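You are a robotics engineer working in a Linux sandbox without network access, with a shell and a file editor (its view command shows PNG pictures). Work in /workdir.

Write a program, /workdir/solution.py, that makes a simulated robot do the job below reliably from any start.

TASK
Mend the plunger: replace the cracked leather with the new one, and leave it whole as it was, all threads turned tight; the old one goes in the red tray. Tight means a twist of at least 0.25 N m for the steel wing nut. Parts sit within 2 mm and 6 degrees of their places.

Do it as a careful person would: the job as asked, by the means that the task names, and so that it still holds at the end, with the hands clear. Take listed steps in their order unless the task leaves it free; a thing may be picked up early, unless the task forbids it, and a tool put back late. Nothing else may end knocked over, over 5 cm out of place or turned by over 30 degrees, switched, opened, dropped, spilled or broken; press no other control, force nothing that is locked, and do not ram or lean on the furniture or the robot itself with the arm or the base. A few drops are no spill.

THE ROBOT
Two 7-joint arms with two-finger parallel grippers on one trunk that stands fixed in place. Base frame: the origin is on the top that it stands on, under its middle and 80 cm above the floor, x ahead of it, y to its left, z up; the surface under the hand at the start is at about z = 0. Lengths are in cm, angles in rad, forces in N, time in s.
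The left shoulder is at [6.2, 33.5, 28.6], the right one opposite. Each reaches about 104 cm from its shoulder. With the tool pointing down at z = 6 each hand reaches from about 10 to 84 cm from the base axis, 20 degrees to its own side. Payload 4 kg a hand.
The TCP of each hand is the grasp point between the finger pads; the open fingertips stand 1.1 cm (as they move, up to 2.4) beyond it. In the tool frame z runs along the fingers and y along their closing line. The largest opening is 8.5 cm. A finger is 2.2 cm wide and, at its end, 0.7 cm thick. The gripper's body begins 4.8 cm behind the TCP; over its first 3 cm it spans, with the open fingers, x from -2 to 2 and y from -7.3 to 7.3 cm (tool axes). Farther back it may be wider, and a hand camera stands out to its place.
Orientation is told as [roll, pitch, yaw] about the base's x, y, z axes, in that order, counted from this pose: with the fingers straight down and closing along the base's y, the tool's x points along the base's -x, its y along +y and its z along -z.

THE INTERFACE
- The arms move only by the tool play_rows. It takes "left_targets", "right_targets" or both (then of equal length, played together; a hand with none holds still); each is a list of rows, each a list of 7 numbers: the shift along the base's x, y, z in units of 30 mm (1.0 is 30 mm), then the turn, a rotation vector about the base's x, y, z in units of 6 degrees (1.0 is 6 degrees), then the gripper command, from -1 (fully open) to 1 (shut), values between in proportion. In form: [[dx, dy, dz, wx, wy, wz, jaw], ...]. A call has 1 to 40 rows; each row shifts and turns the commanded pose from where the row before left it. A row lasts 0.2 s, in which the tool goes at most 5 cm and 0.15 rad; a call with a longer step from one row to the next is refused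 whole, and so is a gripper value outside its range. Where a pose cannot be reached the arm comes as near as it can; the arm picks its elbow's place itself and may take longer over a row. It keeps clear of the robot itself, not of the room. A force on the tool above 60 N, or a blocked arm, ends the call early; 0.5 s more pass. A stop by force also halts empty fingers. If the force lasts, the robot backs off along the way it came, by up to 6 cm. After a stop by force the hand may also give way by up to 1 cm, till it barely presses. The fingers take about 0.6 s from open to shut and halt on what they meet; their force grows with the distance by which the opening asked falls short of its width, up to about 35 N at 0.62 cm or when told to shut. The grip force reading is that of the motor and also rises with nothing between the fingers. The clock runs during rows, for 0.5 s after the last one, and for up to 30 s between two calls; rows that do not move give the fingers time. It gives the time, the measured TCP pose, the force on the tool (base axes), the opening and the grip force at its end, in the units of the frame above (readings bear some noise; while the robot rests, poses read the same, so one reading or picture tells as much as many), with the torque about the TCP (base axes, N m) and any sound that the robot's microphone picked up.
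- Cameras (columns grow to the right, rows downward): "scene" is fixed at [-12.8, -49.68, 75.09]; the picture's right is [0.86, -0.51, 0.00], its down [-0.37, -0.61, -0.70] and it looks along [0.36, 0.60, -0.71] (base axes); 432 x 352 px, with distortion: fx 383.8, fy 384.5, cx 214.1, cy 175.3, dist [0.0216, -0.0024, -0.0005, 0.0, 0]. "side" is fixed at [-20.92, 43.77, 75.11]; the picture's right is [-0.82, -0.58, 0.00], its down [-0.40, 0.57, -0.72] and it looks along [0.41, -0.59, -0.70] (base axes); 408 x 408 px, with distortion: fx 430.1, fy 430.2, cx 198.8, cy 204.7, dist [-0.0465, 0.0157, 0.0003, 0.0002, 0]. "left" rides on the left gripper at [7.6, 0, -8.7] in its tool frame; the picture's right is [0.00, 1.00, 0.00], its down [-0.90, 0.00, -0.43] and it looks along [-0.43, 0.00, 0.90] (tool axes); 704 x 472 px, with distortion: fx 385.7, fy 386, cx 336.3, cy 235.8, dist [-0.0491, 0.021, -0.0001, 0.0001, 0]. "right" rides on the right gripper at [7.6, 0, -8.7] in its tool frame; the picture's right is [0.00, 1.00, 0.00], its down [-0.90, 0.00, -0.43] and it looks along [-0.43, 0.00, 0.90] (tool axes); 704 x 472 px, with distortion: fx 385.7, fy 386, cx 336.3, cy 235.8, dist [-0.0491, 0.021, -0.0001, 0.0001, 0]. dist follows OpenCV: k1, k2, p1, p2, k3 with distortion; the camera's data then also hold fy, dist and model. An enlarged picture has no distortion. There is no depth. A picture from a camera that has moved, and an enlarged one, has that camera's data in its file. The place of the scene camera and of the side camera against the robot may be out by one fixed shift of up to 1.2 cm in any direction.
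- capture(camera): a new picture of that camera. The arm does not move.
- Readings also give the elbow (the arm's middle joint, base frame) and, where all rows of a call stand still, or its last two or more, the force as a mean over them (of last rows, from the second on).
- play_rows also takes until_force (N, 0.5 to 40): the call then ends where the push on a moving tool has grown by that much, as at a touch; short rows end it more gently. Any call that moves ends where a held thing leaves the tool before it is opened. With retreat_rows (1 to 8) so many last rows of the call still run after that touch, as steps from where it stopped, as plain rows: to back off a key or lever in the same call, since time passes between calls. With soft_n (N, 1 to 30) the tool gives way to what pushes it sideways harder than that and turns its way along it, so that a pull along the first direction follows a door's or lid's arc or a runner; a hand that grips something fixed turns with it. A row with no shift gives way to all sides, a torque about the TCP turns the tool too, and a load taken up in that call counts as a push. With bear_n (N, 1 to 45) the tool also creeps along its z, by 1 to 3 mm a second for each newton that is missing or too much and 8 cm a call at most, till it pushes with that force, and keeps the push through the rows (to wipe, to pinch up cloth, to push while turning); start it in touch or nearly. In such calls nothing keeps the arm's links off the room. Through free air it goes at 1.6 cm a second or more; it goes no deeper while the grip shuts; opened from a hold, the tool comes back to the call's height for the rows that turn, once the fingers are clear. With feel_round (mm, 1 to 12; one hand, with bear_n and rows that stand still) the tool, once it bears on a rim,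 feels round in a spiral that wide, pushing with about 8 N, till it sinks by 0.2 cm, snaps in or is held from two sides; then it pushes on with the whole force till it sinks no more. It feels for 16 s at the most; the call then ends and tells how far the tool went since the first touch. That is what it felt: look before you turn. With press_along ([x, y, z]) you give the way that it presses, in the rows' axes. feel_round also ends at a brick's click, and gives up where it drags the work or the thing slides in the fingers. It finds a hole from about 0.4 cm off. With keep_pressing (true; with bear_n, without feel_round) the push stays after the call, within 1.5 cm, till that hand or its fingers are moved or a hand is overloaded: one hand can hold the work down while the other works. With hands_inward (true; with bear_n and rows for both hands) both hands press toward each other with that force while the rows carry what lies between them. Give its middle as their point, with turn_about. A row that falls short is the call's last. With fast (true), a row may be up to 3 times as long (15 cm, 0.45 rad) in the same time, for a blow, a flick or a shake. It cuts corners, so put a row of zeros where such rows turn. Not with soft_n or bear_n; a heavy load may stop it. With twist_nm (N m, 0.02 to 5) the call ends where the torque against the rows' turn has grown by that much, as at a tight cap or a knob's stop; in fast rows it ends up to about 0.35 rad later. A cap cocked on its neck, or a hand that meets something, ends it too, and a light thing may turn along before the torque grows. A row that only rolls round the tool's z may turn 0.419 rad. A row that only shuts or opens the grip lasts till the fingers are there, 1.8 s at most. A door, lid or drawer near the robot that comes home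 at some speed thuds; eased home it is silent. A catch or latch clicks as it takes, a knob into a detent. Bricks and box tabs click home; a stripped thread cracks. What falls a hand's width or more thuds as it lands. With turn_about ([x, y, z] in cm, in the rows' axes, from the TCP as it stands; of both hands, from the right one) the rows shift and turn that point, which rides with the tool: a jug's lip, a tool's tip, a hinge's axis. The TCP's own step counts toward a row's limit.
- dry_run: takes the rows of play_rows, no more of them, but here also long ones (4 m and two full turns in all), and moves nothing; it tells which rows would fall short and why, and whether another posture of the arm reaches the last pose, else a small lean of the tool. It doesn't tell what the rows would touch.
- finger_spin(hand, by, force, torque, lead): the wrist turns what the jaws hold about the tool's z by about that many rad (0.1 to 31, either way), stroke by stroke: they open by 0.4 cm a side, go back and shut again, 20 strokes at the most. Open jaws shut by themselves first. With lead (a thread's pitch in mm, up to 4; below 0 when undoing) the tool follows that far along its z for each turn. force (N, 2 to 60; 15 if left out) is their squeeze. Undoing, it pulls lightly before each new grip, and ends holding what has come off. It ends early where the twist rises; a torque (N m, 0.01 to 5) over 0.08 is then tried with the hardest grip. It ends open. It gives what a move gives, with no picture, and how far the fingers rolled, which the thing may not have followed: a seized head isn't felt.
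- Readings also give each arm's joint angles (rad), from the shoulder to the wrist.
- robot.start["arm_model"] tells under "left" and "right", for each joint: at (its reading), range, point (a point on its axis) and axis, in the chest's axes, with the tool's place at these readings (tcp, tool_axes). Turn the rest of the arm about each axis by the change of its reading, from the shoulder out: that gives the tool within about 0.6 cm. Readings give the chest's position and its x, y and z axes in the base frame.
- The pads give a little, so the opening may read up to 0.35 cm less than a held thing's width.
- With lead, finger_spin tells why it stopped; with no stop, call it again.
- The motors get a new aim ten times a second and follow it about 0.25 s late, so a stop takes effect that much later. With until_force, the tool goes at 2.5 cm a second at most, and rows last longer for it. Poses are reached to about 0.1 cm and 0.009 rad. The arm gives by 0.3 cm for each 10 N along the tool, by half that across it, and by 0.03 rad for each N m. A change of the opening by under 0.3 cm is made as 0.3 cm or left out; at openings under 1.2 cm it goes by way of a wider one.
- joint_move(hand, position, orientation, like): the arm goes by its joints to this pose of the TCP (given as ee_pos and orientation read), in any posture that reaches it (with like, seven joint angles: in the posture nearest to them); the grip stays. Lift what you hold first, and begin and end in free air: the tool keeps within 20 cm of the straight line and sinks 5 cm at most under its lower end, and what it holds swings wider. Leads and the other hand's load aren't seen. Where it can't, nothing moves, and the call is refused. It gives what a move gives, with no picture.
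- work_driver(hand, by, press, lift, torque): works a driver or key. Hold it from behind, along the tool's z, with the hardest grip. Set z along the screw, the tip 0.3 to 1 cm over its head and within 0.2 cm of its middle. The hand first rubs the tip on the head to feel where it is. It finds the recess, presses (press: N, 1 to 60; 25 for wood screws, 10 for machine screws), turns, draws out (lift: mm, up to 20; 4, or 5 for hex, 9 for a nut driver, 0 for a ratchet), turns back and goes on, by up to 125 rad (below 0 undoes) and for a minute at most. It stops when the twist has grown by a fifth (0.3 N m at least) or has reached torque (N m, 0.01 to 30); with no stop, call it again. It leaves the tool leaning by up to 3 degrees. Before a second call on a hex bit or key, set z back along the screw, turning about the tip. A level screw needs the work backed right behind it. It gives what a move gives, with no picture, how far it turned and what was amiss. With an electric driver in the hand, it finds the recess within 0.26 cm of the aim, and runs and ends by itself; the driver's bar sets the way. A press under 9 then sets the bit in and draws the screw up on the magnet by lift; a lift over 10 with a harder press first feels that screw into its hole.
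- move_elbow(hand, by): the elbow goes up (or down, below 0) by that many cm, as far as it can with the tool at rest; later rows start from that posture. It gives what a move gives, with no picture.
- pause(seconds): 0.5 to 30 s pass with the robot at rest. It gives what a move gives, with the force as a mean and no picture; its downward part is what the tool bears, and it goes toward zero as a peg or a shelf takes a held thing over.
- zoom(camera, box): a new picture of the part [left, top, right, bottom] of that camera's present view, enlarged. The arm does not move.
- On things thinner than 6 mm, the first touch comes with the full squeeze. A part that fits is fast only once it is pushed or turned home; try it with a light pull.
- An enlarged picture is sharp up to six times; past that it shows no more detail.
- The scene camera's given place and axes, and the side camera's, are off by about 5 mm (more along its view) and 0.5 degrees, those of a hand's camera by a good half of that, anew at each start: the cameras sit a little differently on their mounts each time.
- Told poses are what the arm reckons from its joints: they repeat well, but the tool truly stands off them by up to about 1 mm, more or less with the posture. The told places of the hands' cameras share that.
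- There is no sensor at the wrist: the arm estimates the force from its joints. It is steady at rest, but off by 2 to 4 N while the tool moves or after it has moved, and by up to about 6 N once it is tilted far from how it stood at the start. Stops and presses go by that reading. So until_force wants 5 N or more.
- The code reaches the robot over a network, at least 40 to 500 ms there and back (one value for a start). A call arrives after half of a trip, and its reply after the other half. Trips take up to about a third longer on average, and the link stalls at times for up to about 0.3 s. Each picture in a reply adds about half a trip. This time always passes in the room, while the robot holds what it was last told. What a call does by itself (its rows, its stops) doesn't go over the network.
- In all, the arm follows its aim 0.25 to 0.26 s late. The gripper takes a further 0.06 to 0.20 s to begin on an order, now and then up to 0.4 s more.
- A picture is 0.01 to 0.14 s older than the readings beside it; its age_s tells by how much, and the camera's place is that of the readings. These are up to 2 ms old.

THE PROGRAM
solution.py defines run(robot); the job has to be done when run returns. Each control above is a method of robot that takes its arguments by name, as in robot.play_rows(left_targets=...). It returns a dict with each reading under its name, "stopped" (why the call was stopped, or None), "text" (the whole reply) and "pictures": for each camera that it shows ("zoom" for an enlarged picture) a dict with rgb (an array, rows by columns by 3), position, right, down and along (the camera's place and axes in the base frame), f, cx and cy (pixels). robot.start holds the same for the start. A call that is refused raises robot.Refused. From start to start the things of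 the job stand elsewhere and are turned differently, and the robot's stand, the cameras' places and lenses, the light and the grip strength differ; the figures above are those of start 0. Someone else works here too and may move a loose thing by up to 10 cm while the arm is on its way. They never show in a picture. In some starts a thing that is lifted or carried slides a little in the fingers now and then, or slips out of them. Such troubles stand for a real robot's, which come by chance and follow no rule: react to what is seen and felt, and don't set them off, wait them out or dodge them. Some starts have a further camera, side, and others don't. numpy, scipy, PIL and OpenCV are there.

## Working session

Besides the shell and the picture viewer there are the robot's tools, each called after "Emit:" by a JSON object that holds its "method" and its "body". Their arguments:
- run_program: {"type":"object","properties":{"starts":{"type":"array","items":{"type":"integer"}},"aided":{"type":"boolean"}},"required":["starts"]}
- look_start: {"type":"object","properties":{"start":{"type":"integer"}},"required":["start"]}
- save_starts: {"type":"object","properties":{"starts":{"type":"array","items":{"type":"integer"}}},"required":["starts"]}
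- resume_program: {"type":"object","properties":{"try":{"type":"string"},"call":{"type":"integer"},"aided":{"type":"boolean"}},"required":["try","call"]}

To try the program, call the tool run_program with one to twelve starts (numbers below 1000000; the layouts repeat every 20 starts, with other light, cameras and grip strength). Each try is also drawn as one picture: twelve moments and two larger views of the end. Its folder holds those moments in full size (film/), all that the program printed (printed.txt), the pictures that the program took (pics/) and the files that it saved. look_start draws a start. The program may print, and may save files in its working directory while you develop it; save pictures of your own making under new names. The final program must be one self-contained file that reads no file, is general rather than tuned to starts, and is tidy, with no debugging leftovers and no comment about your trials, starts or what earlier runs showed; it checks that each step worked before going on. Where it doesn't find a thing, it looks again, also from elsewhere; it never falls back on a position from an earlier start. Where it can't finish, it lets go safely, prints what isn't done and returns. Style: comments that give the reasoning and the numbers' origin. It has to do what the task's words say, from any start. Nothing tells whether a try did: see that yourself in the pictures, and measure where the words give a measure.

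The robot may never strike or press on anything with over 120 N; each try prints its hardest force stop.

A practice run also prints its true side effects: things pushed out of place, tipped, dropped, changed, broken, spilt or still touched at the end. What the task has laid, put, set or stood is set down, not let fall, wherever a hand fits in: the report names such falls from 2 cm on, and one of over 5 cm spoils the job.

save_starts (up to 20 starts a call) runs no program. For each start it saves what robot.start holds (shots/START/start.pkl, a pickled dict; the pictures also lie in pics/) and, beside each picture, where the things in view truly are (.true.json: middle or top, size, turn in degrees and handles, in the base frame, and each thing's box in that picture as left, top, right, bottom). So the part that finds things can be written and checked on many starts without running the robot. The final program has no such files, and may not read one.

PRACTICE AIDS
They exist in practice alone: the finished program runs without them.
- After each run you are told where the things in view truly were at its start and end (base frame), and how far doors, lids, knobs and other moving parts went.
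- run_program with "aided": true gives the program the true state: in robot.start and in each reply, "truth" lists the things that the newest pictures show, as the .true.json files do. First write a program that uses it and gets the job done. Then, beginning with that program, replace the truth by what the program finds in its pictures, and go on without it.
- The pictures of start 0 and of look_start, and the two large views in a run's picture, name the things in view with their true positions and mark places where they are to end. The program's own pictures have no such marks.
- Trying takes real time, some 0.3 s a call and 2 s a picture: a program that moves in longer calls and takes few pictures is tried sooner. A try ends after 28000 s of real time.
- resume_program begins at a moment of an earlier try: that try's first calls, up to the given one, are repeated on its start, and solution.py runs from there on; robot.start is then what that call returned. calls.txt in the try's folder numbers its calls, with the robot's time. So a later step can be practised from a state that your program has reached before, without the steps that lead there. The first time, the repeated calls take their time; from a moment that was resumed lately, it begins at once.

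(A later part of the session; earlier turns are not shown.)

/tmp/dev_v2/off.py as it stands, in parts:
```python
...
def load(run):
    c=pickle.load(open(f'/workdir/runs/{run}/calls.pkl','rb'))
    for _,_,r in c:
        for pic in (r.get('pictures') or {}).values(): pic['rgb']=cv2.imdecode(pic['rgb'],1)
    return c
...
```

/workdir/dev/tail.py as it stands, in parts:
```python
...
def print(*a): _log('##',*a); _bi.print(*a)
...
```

```bash
cd /workdir && sed -n 905,1056p solution.py && sed -n 1475,1603p solution.py && python - <<'E'
from PIL import Image, ImageDraw
ids=[188,190,198,199,200,212,213,225,226,242,243,256,257,273,274,275,282,288,294,304]
W=320;H=240
im=Image.new('RGB',(W*5,H*4))
for k,i in enumerate(ids):
    p=Image.open(f'runs/048_start228/pics/{i:03d}_zoom.png').convert('RGB'); p.thumbnail((W,H))
    d=ImageDraw.Draw(p); d.rectangle((0,0,28,12),fill='black'); d.text((2,1),str(i),fill='white')
    im.paste(p,((k%5)*W,(k//5)*H))
im.save('/tmp/sheet228.png')
E
```

```text
    # ------------------------------------------------------------ looking

    def carried(self, pose=None):
        """The held part in the base frame, with the hand as it is or at that pose."""
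        pose = pose or self.arm.pose
        return Placed(self.held.shape, pose.p + pose.R @ self.in_hand.p, pose.R @ self.in_hand.R)

    def in_the_way(self, but=None):
        """The things that may hide a part: the rod and what is on it or in the hand."""
        things = [Placed(ROD, self.axis)] + [part.place for part in self.parts
                                             if part is not but and self.on_rod(part)]
        return things + ([self.carried()] if self.held and self.held is not but else [])

    def survey(self):
        view = self.arm.look()
        others = [] if self.axis is None else [Placed(PLUNGER_BULK, self.axis)]
        if self.held:
            load = self.carried()
            others.append(Placed(Shape(circles=[(load.shape.size, z) for z in (-2, 2)],
                                       rings=[(0, load.shape.size, -2, 2)]), load.middle))
        self.bench.update(view, others)
        return view

    def overlooks(self):
        """Whole views of the bench: from where the hand is, then from one overlook after another."""
        yield self.survey()
        for pose in OVERLOOKS:
            way = pose.off(self.arm.pose) > 1 and self.route(pose, self.arm.asked if self.held else 0.0)
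            if way:
                self.follow(way, None if self.held else 0.0)    # shut fingers hide the least
                yield self.survey()

    def has_its_colour(self, part, view, place):
        body = place.p + part.shape.body @ place.R.T
        hues = view.hue(body[view.sees(body, self.in_the_way(part))]) - self.bench.wood
        return part.matches(hues).sum() > part.colour.share * len(hues)

    def accept(self, part, view, found, least=SEEN):
        """The fit, if it is good, of the part's colour and no piece of the robot or of the plunger's stem."""
        in_solid = any(apart(found.middle, (x, y, 0)) < radius and found.middle[2] < top
                       for x, y, radius, top in [*ROBOT, (*self.axis[:2], 2.2, 5.0)])
        if found.score < least or in_solid or not self.has_its_colour(part, view, found):
            return None
        # Depth is the least sure thing in a picture.  A part that seems sunk in the bench is drawn up the
        # line of sight; one that seems to float is let down, if it fits as well there.
        floor = TRAY_FLOOR * self.tray_holds(found)
        sight = (view.eye - found.middle) / (view.eye - found.middle)[2]
        grounded = Placed(part.shape, found.p + sight * (floor - found.bottom), found.R, found.score)
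        if not floor + 0.15 < found.bottom < 2.5:
            return grounded if found.bottom < floor else found
        grounded = fit(view, grounded, (0.15, 0.15, 0.03), 5, self.in_the_way(part))
        return grounded if grounded.score > found.score - 0.04 else found

    def inspect(self, part, guess):
        """A close look for the part within 1 cm of the guess: its place, or None if it is not there."""
        view, others = self.arm.look(guess.middle, part.shape.size + 1.2), self.in_the_way(part)
        middles = guess.middle + grid(around(1.0, 0.1), around(1.0, 0.1), [0])
        turns = part.turns(guess.R, 90 if guess.tilt < 10 else 15)
        rough = next(search(view, part.shape, middles, turns, 0.1, others))
        # Most likely it stands just as guessed; else it leans, or lies on something.
        level = fit(view, rough, (0.15, 0.15, 0.03), 0.5, others)
        free = fit(view, fit(view, rough, (0.3, 0.3, 0.5), 10, others), (0.3, 0.3, 0.5), 10, others)
        return self.accept(part, view, free if free.score > level.score + 0.05 or guess.tilt > 5 else level)

    def inspect_fallen(self, part, middle, reach):
        """A close look for the part within that reach, however it is turned.  So many fits
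        are tried that the best of them has to be well above chance."""
        view, others = self.arm.look(middle, part.shape.size + reach), self.in_the_way(part)
        middles, turns = middle + grid(around(reach, 0.2), around(reach, 0.2), [0]), part.all_turns()
        scores, fits = match(view, part.shape, middles, turns, 0.26, others), []
        for index in np.argsort(-scores.max(1))[:50]:
            rough = Placed.about(part.shape, middles[scores[index].argmax()], turns[index])
            for _ in range(3):
                rough = fit(view, rough, (0.4, 0.4, 0.6), 10, others)
            fits.append(rough)
        fits.sort(key=lambda place: -place.score)
        return next(filter(None, (self.accept(part, view, place, SEEN + 0.05) for place in fits[:10])), None)

    def inspect_rod(self, part):
        """A close look for the part at any height on the rod."""
        view, others = self.arm.look(self.axis + UP * (part.seat + ROD_TOP + 1.5) / 2, 4.0), self.in_the_way(part)
        middles = self.axis + part.shape.middle + grid(around(0.1, 0.1), around(0.1, 0.1),
                                                       np.arange(part.seat, ROD_TOP, 0.1))
        rough = next(search(view, part.shape, middles, part.turns(np.eye(3)), 0.1, others))
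        return self.accept(part, view, fit(view, rough, (0.1, 0.1, 0.1), 2, others))

    def inspect_hand(self):
        """Looks how the held part sits: it may have slid or swung between the pads."""
        part, expected, tool = self.held, self.carried(), self.arm.pose.R
        if self.grip.blind:
            return expected
        view, others = self.arm.look(expected.middle, part.shape.size + 0.8), self.in_the_way(part)
        middles = expected.middle + grid(around(1.5, 0.1), around(0.2, 0.2), around(1.5, 0.1)) @ tool.T
        swung = [turn(tool[:, 1] * np.radians(a)) @ expected.R for a in around(48, 4)]
        spun = [turn(tool[:, 2] * np.radians(a)) @ expected.R for a in around(45, 7.5)]
        guesses = [next(search(view, part.shape, middles, turns, 0.1, others)) for turns in (swung, spun)]
        squash = 0.06 if part.shape is LEATHER else 0
        found = max((fit(view, guess, (0.15, 0.15, 0.15), 2.5, others, squash) for guess in [expected, *guesses]),
                    key=lambda place: place.score)
        if found.score < SEEN:
            found = self.inspect_fallen(part, expected.middle, 1.0)
        if found is None:
            self.doubt()
            raise Trouble(f"the {part.name} cannot be made out in the fingers")
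        self.in_hand = Placed(part.shape, (found.p - self.arm.pose.p) @ tool, tool.T @ found.R)
        return found

    def guesses(self, part, view):
        """The likeliest places of the part in a whole view."""
        cells = self.bench.cells + UP
        coloured = part.matches(view.hue(cells) - self.bench.wood) & view.sees(cells, self.in_the_way(part))
        marked = cv2.blur(coloured.astype(np.float32), (9, 9)) > 0.6 * part.colour.share     # over 2 x 2 cm
        for other in self.parts:
            if other is not part and other.place is not None and not self.on_rod(other):
                marked &= apart(cells, other.place.middle) > 2
        # Where that colour is new, it is most likely the part's; elsewhere it may be a daisy's or a bolt's.
        new = self.bench.distance_to(part.matches(self.bench.first - self.bench.wood)) > 1
        guesses = []
        for region in (marked & new, marked & ~new):
            found = []
            for rest in (part.rests if part.fell else part.rests[:1]) if region.any() else []:
                height = -Placed.about(part.shape, np.zeros(3), rest).bottom
                found += islice(search(view, part.shape, self.bench.cells[region] + UP * height,
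                                       part.turns(rest, step=15), Bench.STEP), 3)
            found.sort(key=lambda guess: -guess.score)
            guesses += [guess for i, guess in enumerate(found) if guess.score > 0.15
                        and all(apart(guess.middle, better.middle) > 1.5 for better in found[:i])][:3]
        return guesses

    def find(self, part):
        """Searches rod and bench for the part; after a fall, also the top of the plunger."""
        def looks():
            for count, view in enumerate(self.overlooks()):
                part.fell |= count > 1      # not to be seen standing, so it may have been knocked over
                shows_rod = view.sees(self.axis[None] + UP * 10)[0]
                if shows_rod and (part is not self.new or part.fell):
                    yield self.inspect_rod(part)
                for guess in self.guesses(part, view):
                    yield self.inspect_fallen(part, guess.middle, 1.4) if part.fell else self.inspect(part, guess)
                if shows_rod and part.fell:
                    yield self.inspect_fallen(part, self.axis + UP * 9, 2.6)

        finds = []
        for found in filter(None, looks()):
            finds.append(found)
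            if found.score > SURE or not part.fell:
                break
        if not finds:
            raise GiveUp(f"the {part.name} is nowhere to be seen")
        part.place = max(finds, key=lambda place: place.score)

    # ------------------------------------------------------------ the steps

    def tray_holds(self, place):
        return (np.abs((place.points - self.tray.p) @ self.tray.R).max(0) < [5.5, 5.0, 7.0]).all()

    def is_parked(self, part):
        return apart(part.place.middle, self.axis) > 6 and not self.tray_holds(part.place)

    def is_discarded(self, part):
        return self.tray_holds(part.place) and not part.fell

    def is_mounted(self, part):
        rests = ROD_TOP - 0.4 if part is self.nut else part.seat + 0.2
        return self.on_rod(part) and part.place.p[2] < rests and part.place.tilt < 6 and not part.fell

    def recover(self):
        """Gets the hand up into free air after a trouble, so that it can look and start again."""
        for _ in range(2):
            try:
                return self.move(self.arm.aim.level(max(self.arm.aim.p[2], 17)), step=1.5)
            except Trouble as why:
                print(f"Trouble: {why}")

    def persist(self, attempt, tries):
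        """Makes the attempt until it goes through, getting clear after each trouble."""
        for _ in range(tries):
            try:
                return attempt()
            except Trouble as why:
                print(f"Trouble: {why}")
                self.recover()
        raise GiveUp("the troubles don't end")

    def bring(self, part, put, done):
        """Finds, takes and puts the part, until a look shows that it is where it belongs."""
        for _ in range(24):
            try:
                self.unwind()
                if self.held is None:
                    if part.place is None:
                        self.find(part)
                    if done(part):
                        return
                    self.unscrew() if part is self.nut and self.on_rod(part) else self.take(part)
                if self.held:
                    put()
            except Trouble as why:
                print(f"Trouble: {why}")
                part.misses += self.held is None
                self.recover()
        raise GiveUp(f"the {part.name} could not be brought to its place")

    def fasten(self):
        for _ in range(4):
            self.bring(self.nut, self.mount, self.is_mounted)
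            try:
                twist = self.screw_down()
                if self.nut.place and self.nut.place.p[2] < NUT_SEAT + 0.15:
                    return print(f"The wing nut is seated and was turned with {twist:.2f} N m.")
                self.nut.fell = self.nut.place is not None      # tight too soon: take it off and start it anew
            except Trouble as why:
                print(f"Trouble: {why}")
                self.nut.place = None
                self.arm.move(NUT_HUB.opening)
                self.recover()
        raise GiveUp("the wing nut could not be tightened")

    def make_room(self):
        """The left hand goes aside, and the right one to its first overlook."""
        left, right = self.left, self.arm
        for arm in (left, right):
            arm.move(arm.aim.level(max(arm.aim.p[2], HIGH)))        # far out, it can only rise part of the way
        # The left hand turns with its arm, and 45 degrees away from the end of its last joint.
        aside, shoulder = np.array([36, 42, HIGH]), SHOULDER * [1, -1, 1]
        yaw = left.aim.yaw + bearing(aside - shoulder) - bearing(left.aim.p - shoulder) - 45 * np.sign(left.joints[6])
        left.move(Pose(aside, yaw))
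        if left.pose.p[1] < 30:
            raise Trouble("the left hand cannot make room")
        if right.move(0.0, Pose([24, -10, HIGH], -180)):
            right.repose(Pose([22, -10, HIGH], -90))
        self.go(OVERLOOKS[0], 0.0)

    def find_things(self):
        """Everything is found before anything is taken apart."""
        self.find_plunger()
        self.go(OVERLOOKS[0], 0.0)
        self.find_tray()
        self.find(self.new)

    def check_tray(self):
        """Withdraws to an overlook and makes sure that the cracked leather still lies in the tray."""
        self.go(OVERLOOKS[0], 0.0)
        self.find_tray()
        self.old.place = self.inspect(self.old, self.old.place)
        self.bring(self.old, self.discard, self.is_discarded)
        self.go(OVERLOOKS[0], 0.0)

    def let_go(self):
        """Leaves things safe: what is held is set down, and the hand rises."""
        try:
            if self.held:
                self.park()
        except (Trouble, GiveUp):
            if self.held:
                self.arm.move(self.arm.aim.up(-self.carried().bottom), step=0.4, until_force=6)
                self.arm.move(self.grip.opening)
        self.held = None
        self.recover()


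def run(robot):
    job = Job(robot)
    steps = [("make room", job.make_room),
             ("find the things", job.find_things),
             ("take off the wing nut", lambda: job.bring(job.nut, job.park, job.is_parked)),
             ("take off the spreader", lambda: job.bring(job.spreader, job.park, job.is_parked)),
             ("put the cracked leather in the tray", lambda: job.bring(job.old, job.discard, job.is_discarded)),
             ("put on the new leather", lambda: job.bring(job.new, job.mount, job.is_mounted)),
             ("put on the spreader", lambda: job.bring(job.spreader, job.mount, job.is_mounted)),
             ("put on the wing nut and tighten it", job.fasten),
             ("check the tray and withdraw", job.check_tray)]
    for index, (_, step) in enumerate(steps):
        try:
            job.persist(step, 3)
        except GiveUp as why:
            job.let_go()
            print(f"Stopped: {why}. Not done: " + "; ".join(name for name, _ in steps[index:]) + ".")
            return
    print("The plunger is mended and the cracked leather lies in the red tray.")
```

View /tmp/sheet228.png

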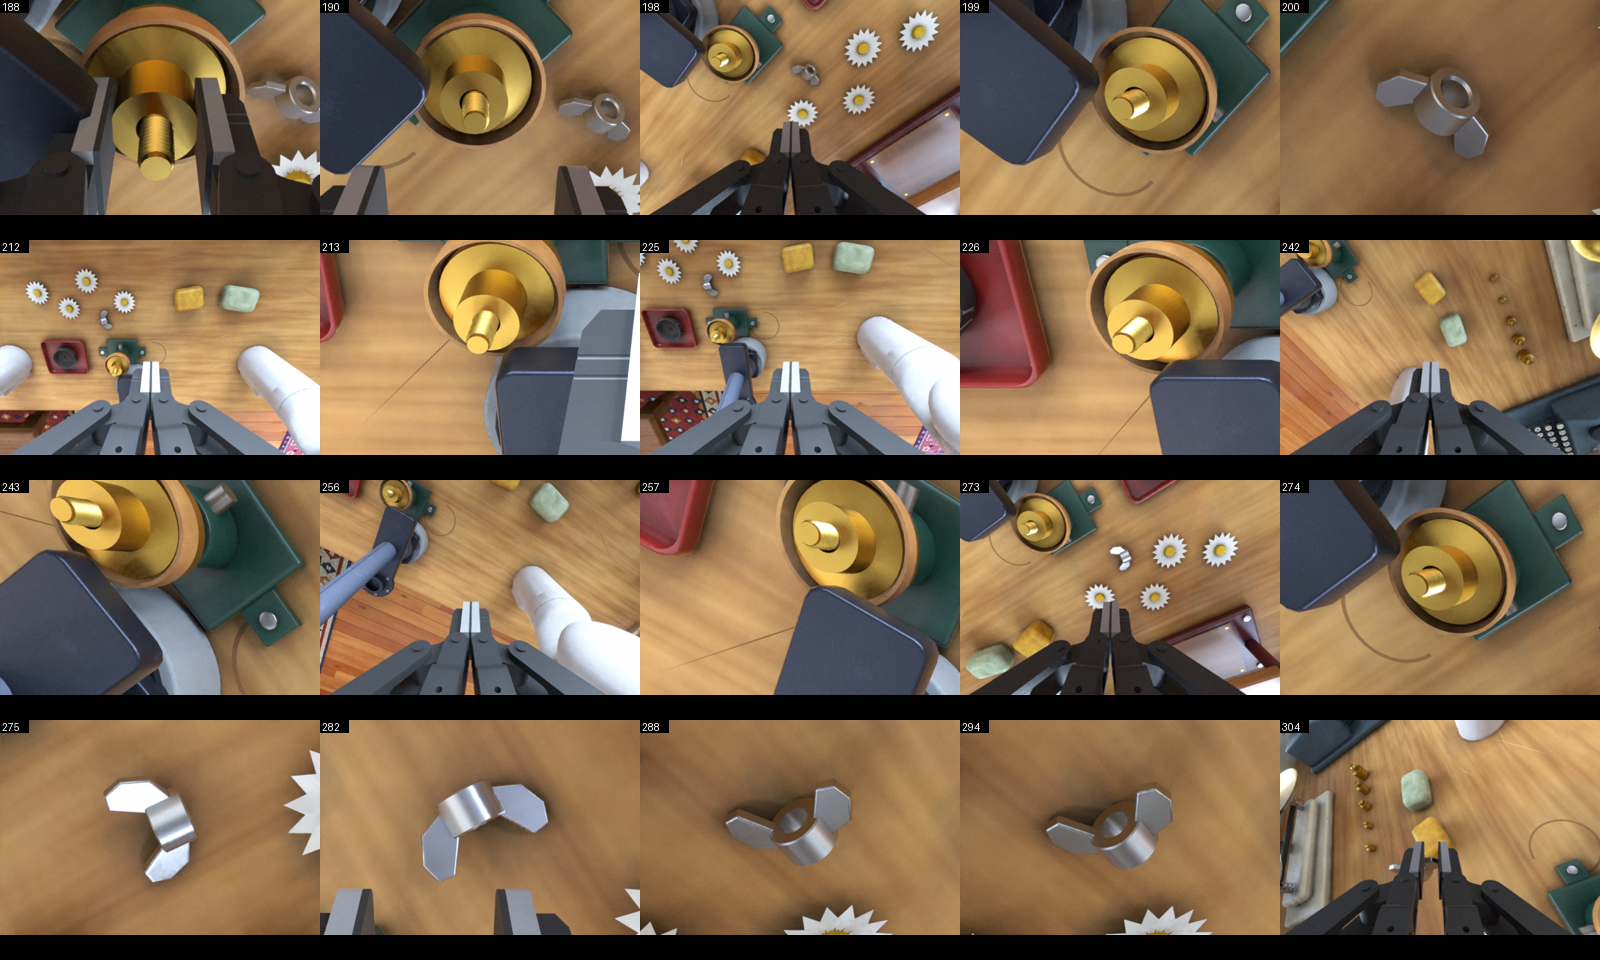

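```bash
cd /workdir && python - <<'E'
from PIL import Image, ImageDraw
import json
ids=[198,200,201,203,204,205,206,208,212,214,215,216,217,219,220]
W=320;H=240
im=Image.new('RGB',(W*5,H*3))
for k,i in enumerate(ids):
    p=Image.open(f'runs/048_start228/pics/{i:03d}_zoom.png').convert('RGB'); p.thumbnail((W,H))
    d=ImageDraw.Draw(p); d.rectangle((0,0,28,12),fill='black'); d.text((2,1),str(i),fill='white')
    im.paste(p,((k%5)*W,(k//5)*H))
    try:
        j=json.load(open(f'runs/048_start228/pics/{i:03d}_zoom.json')); print(i,{k:j[k] for k in j if k in('position','t','age_s')})
    except Exception as e: print(i,e)
im.save('/tmp/sheet228b.png')
E
sed -n 1,20p solution.py; grep -n -A8 "^OVERLOOKS" solution.py; grep -n -E "^(SEEN|SURE)" solution.py; sed -n 1171,1207p solution.py
```

```text
198 {'position': [11.51, 9.49, 25.68], 'age_s': 0.04}
200 {'position': [11.51, 9.49, 25.65], 'age_s': 0.036}
201 {'position': [11.51, 9.49, 25.65], 'age_s': 0.041}
203 {'position': [11.51, 9.49, 25.65], 'age_s': 0.024}
204 {'position': [11.51, 9.49, 25.65], 'age_s': 0.044}
205 {'position': [11.51, 9.49, 25.65], 'age_s': 0.039}
206 {'position': [11.51, 9.49, 25.65], 'age_s': 0.027}
208 {'position': [11.51, 9.49, 25.65], 'age_s': 0.045}
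212 {'position': [29.54, -4.92, 40.64], 'age_s': 0.048}
214 {'position': [29.53, -4.91, 40.64], 'age_s': 0.05}
215 {'position': [29.53, -4.91, 40.64], 'age_s': 0.04}
216 {'position': [29.53, -4.91, 40.64], 'age_s': 0.05}
217 {'position': [29.53, -4.91, 40.64], 'age_s': 0.053}
219 {'position': [29.53, -4.91, 40.64], 'age_s': 0.043}
220 {'position': [29.53, -4.91, 40.64], 'age_s': 0.033}
"""Mend the plunger: wing nut off, spreader off, cracked leather into the red tray,
new leather on, spreader on, wing nut on and tight.

The right hand does the work and its camera does all the looking.  Every part is round, so
each is found by laying a model of its circles over the edges in a picture.  Lengths are in
cm, in the base frame; yaw, pitch and tilt are in degrees.  The parts' sizes were measured
in close pictures; where the things stand is found anew by looking.
"""
from collections import namedtuple
from contextlib import suppress
from itertools import islice, product

import cv2
import numpy as np
from scipy.spatial.transform import Rotation

UP = np.array([0., 0., 1.])
FINGERS_DOWN = np.diag([-1., 1., -1.])      # the tool's axes at orientation [0, 0, 0]


718:OVERLOOKS = [Pose(p, yaw) for p, yaw in (([22, -5, 32], -180), ([14, -12, 32], -180), ([18, 14, 32], -180),
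719-                                         ([22, -16, 32], -120), ([20, 8, 32], -90), ([8, -14, 34], -150))]
720-# A model that has SEEN of its edges borne out is taken to be there; a thing in full view scores about
721-# 0.7.  Among thousands of turns tried on clutter the best may reach 0.57, so only above SURE is a search over.
722-SEEN, SURE = 0.45, 0.6
723-CLUTTER_LOW, CLUTTER_TOP = 1.5, 4.2     # the heights of the other loose things near the plunger
724-PLATE_TOP, PLATE_REACH = 1.0, 6.8       # the plunger's green plate with its lugs and bolts
725-STEEPEST = 50       # a part goes on the rod only if held within so many degrees of the tool's axis
726-# The task asks for 0.25 N m, and the wrist's reading strays by up to 0.25 N m from its zero.
722:SEEN, SURE = 0.45, 0.6
    def take(self, part):
        """Takes the part, looking again from above it and once more with the fingers round it."""
        for _ in range(4):
            planned, options = part.place, list(self.grasps(part))
            if not self.on_rod(part) and (not options or part.misses % 3 == 2):
                return self.nudge(part)
            way, (hover, grasp), grip = self.choose(options, 7.0)
            self.follow(way, grip.opening)
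            part.place = self.inspect(part, planned)
            if part.place is None:
                raise Trouble(f"the {part.name} is no longer where it was")
            shift = part.place.middle - planned.middle
            wings = 1 if part.shape.round else abs(part.place.R[:, 0] @ planned.R[:, 0])
            if np.linalg.norm(shift) < 0.5 and min(part.place.axis @ planned.axis, wings) > np.cos(np.radians(4)):
                break
        else:
            raise Trouble(f"the {part.name} does not stay in one place")
        # Its lowest point tells best how far down the fingers may go.
        shift[2] = part.place.bottom - planned.bottom
        hover, grasp, planned = hover.at(hover.p + shift), grasp.at(grasp.p + shift), part.place
        self.move(grasp.toward(hover, 4.5 / np.linalg.norm(hover.p - grasp.p)))
        if self.move(grasp, step=0.5, until_force=8) and self.arm.pose.p[2] > grasp.p[2] + 0.25:
            part.place = None
            self.barred.append(hover)
            raise Trouble(f"a finger met something on its way down to the {part.name}")
        part.place = planned if grip.blind else self.inspect(part, planned)
        if part.place is None or apart(part.place.middle, planned.middle) > 0.5:
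            raise Trouble(f"the {part.name} was moved while the hand came down")
        self.centre(grasp.p + part.place.middle - planned.middle, within=0.15)
        self.move(grip.squeeze)
        on_rod, place = self.on_rod(part), part.place
        self.hold(part, grip)
        overhang = 3.4 - apart(place.points, self.axis).min()
        if place.middle[2] < 5 and overhang > 0:        # it has to come out from under the leather's seat
            self.move(self.arm.aim.at(self.arm.aim.p + spin(bearing(place.middle - self.axis)) @ [overhang, 0, 0.8]))
        self.lift(ROD_TOP + 1.2 if on_rod else place.bottom + 4)
```

View /tmp/sheet228b.png

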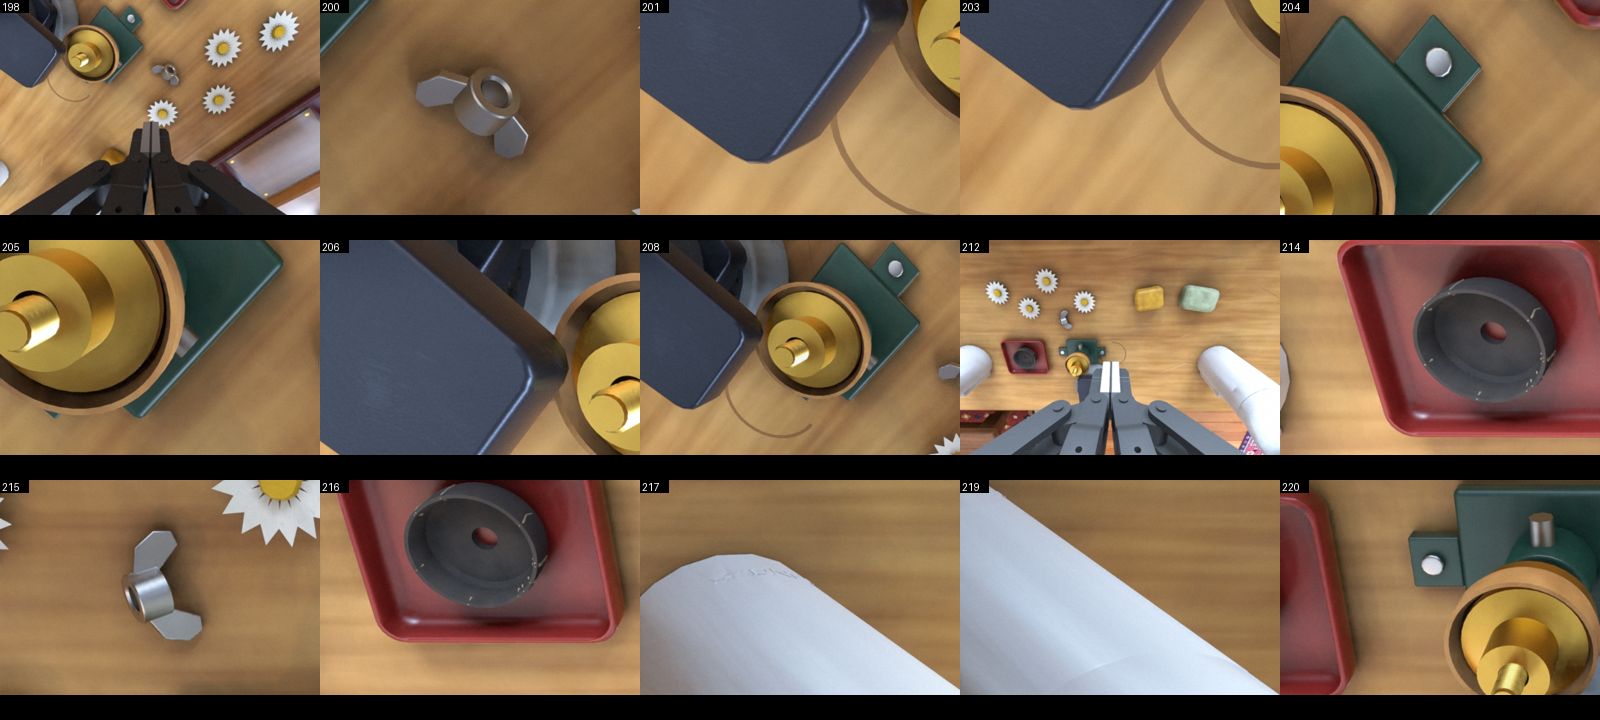

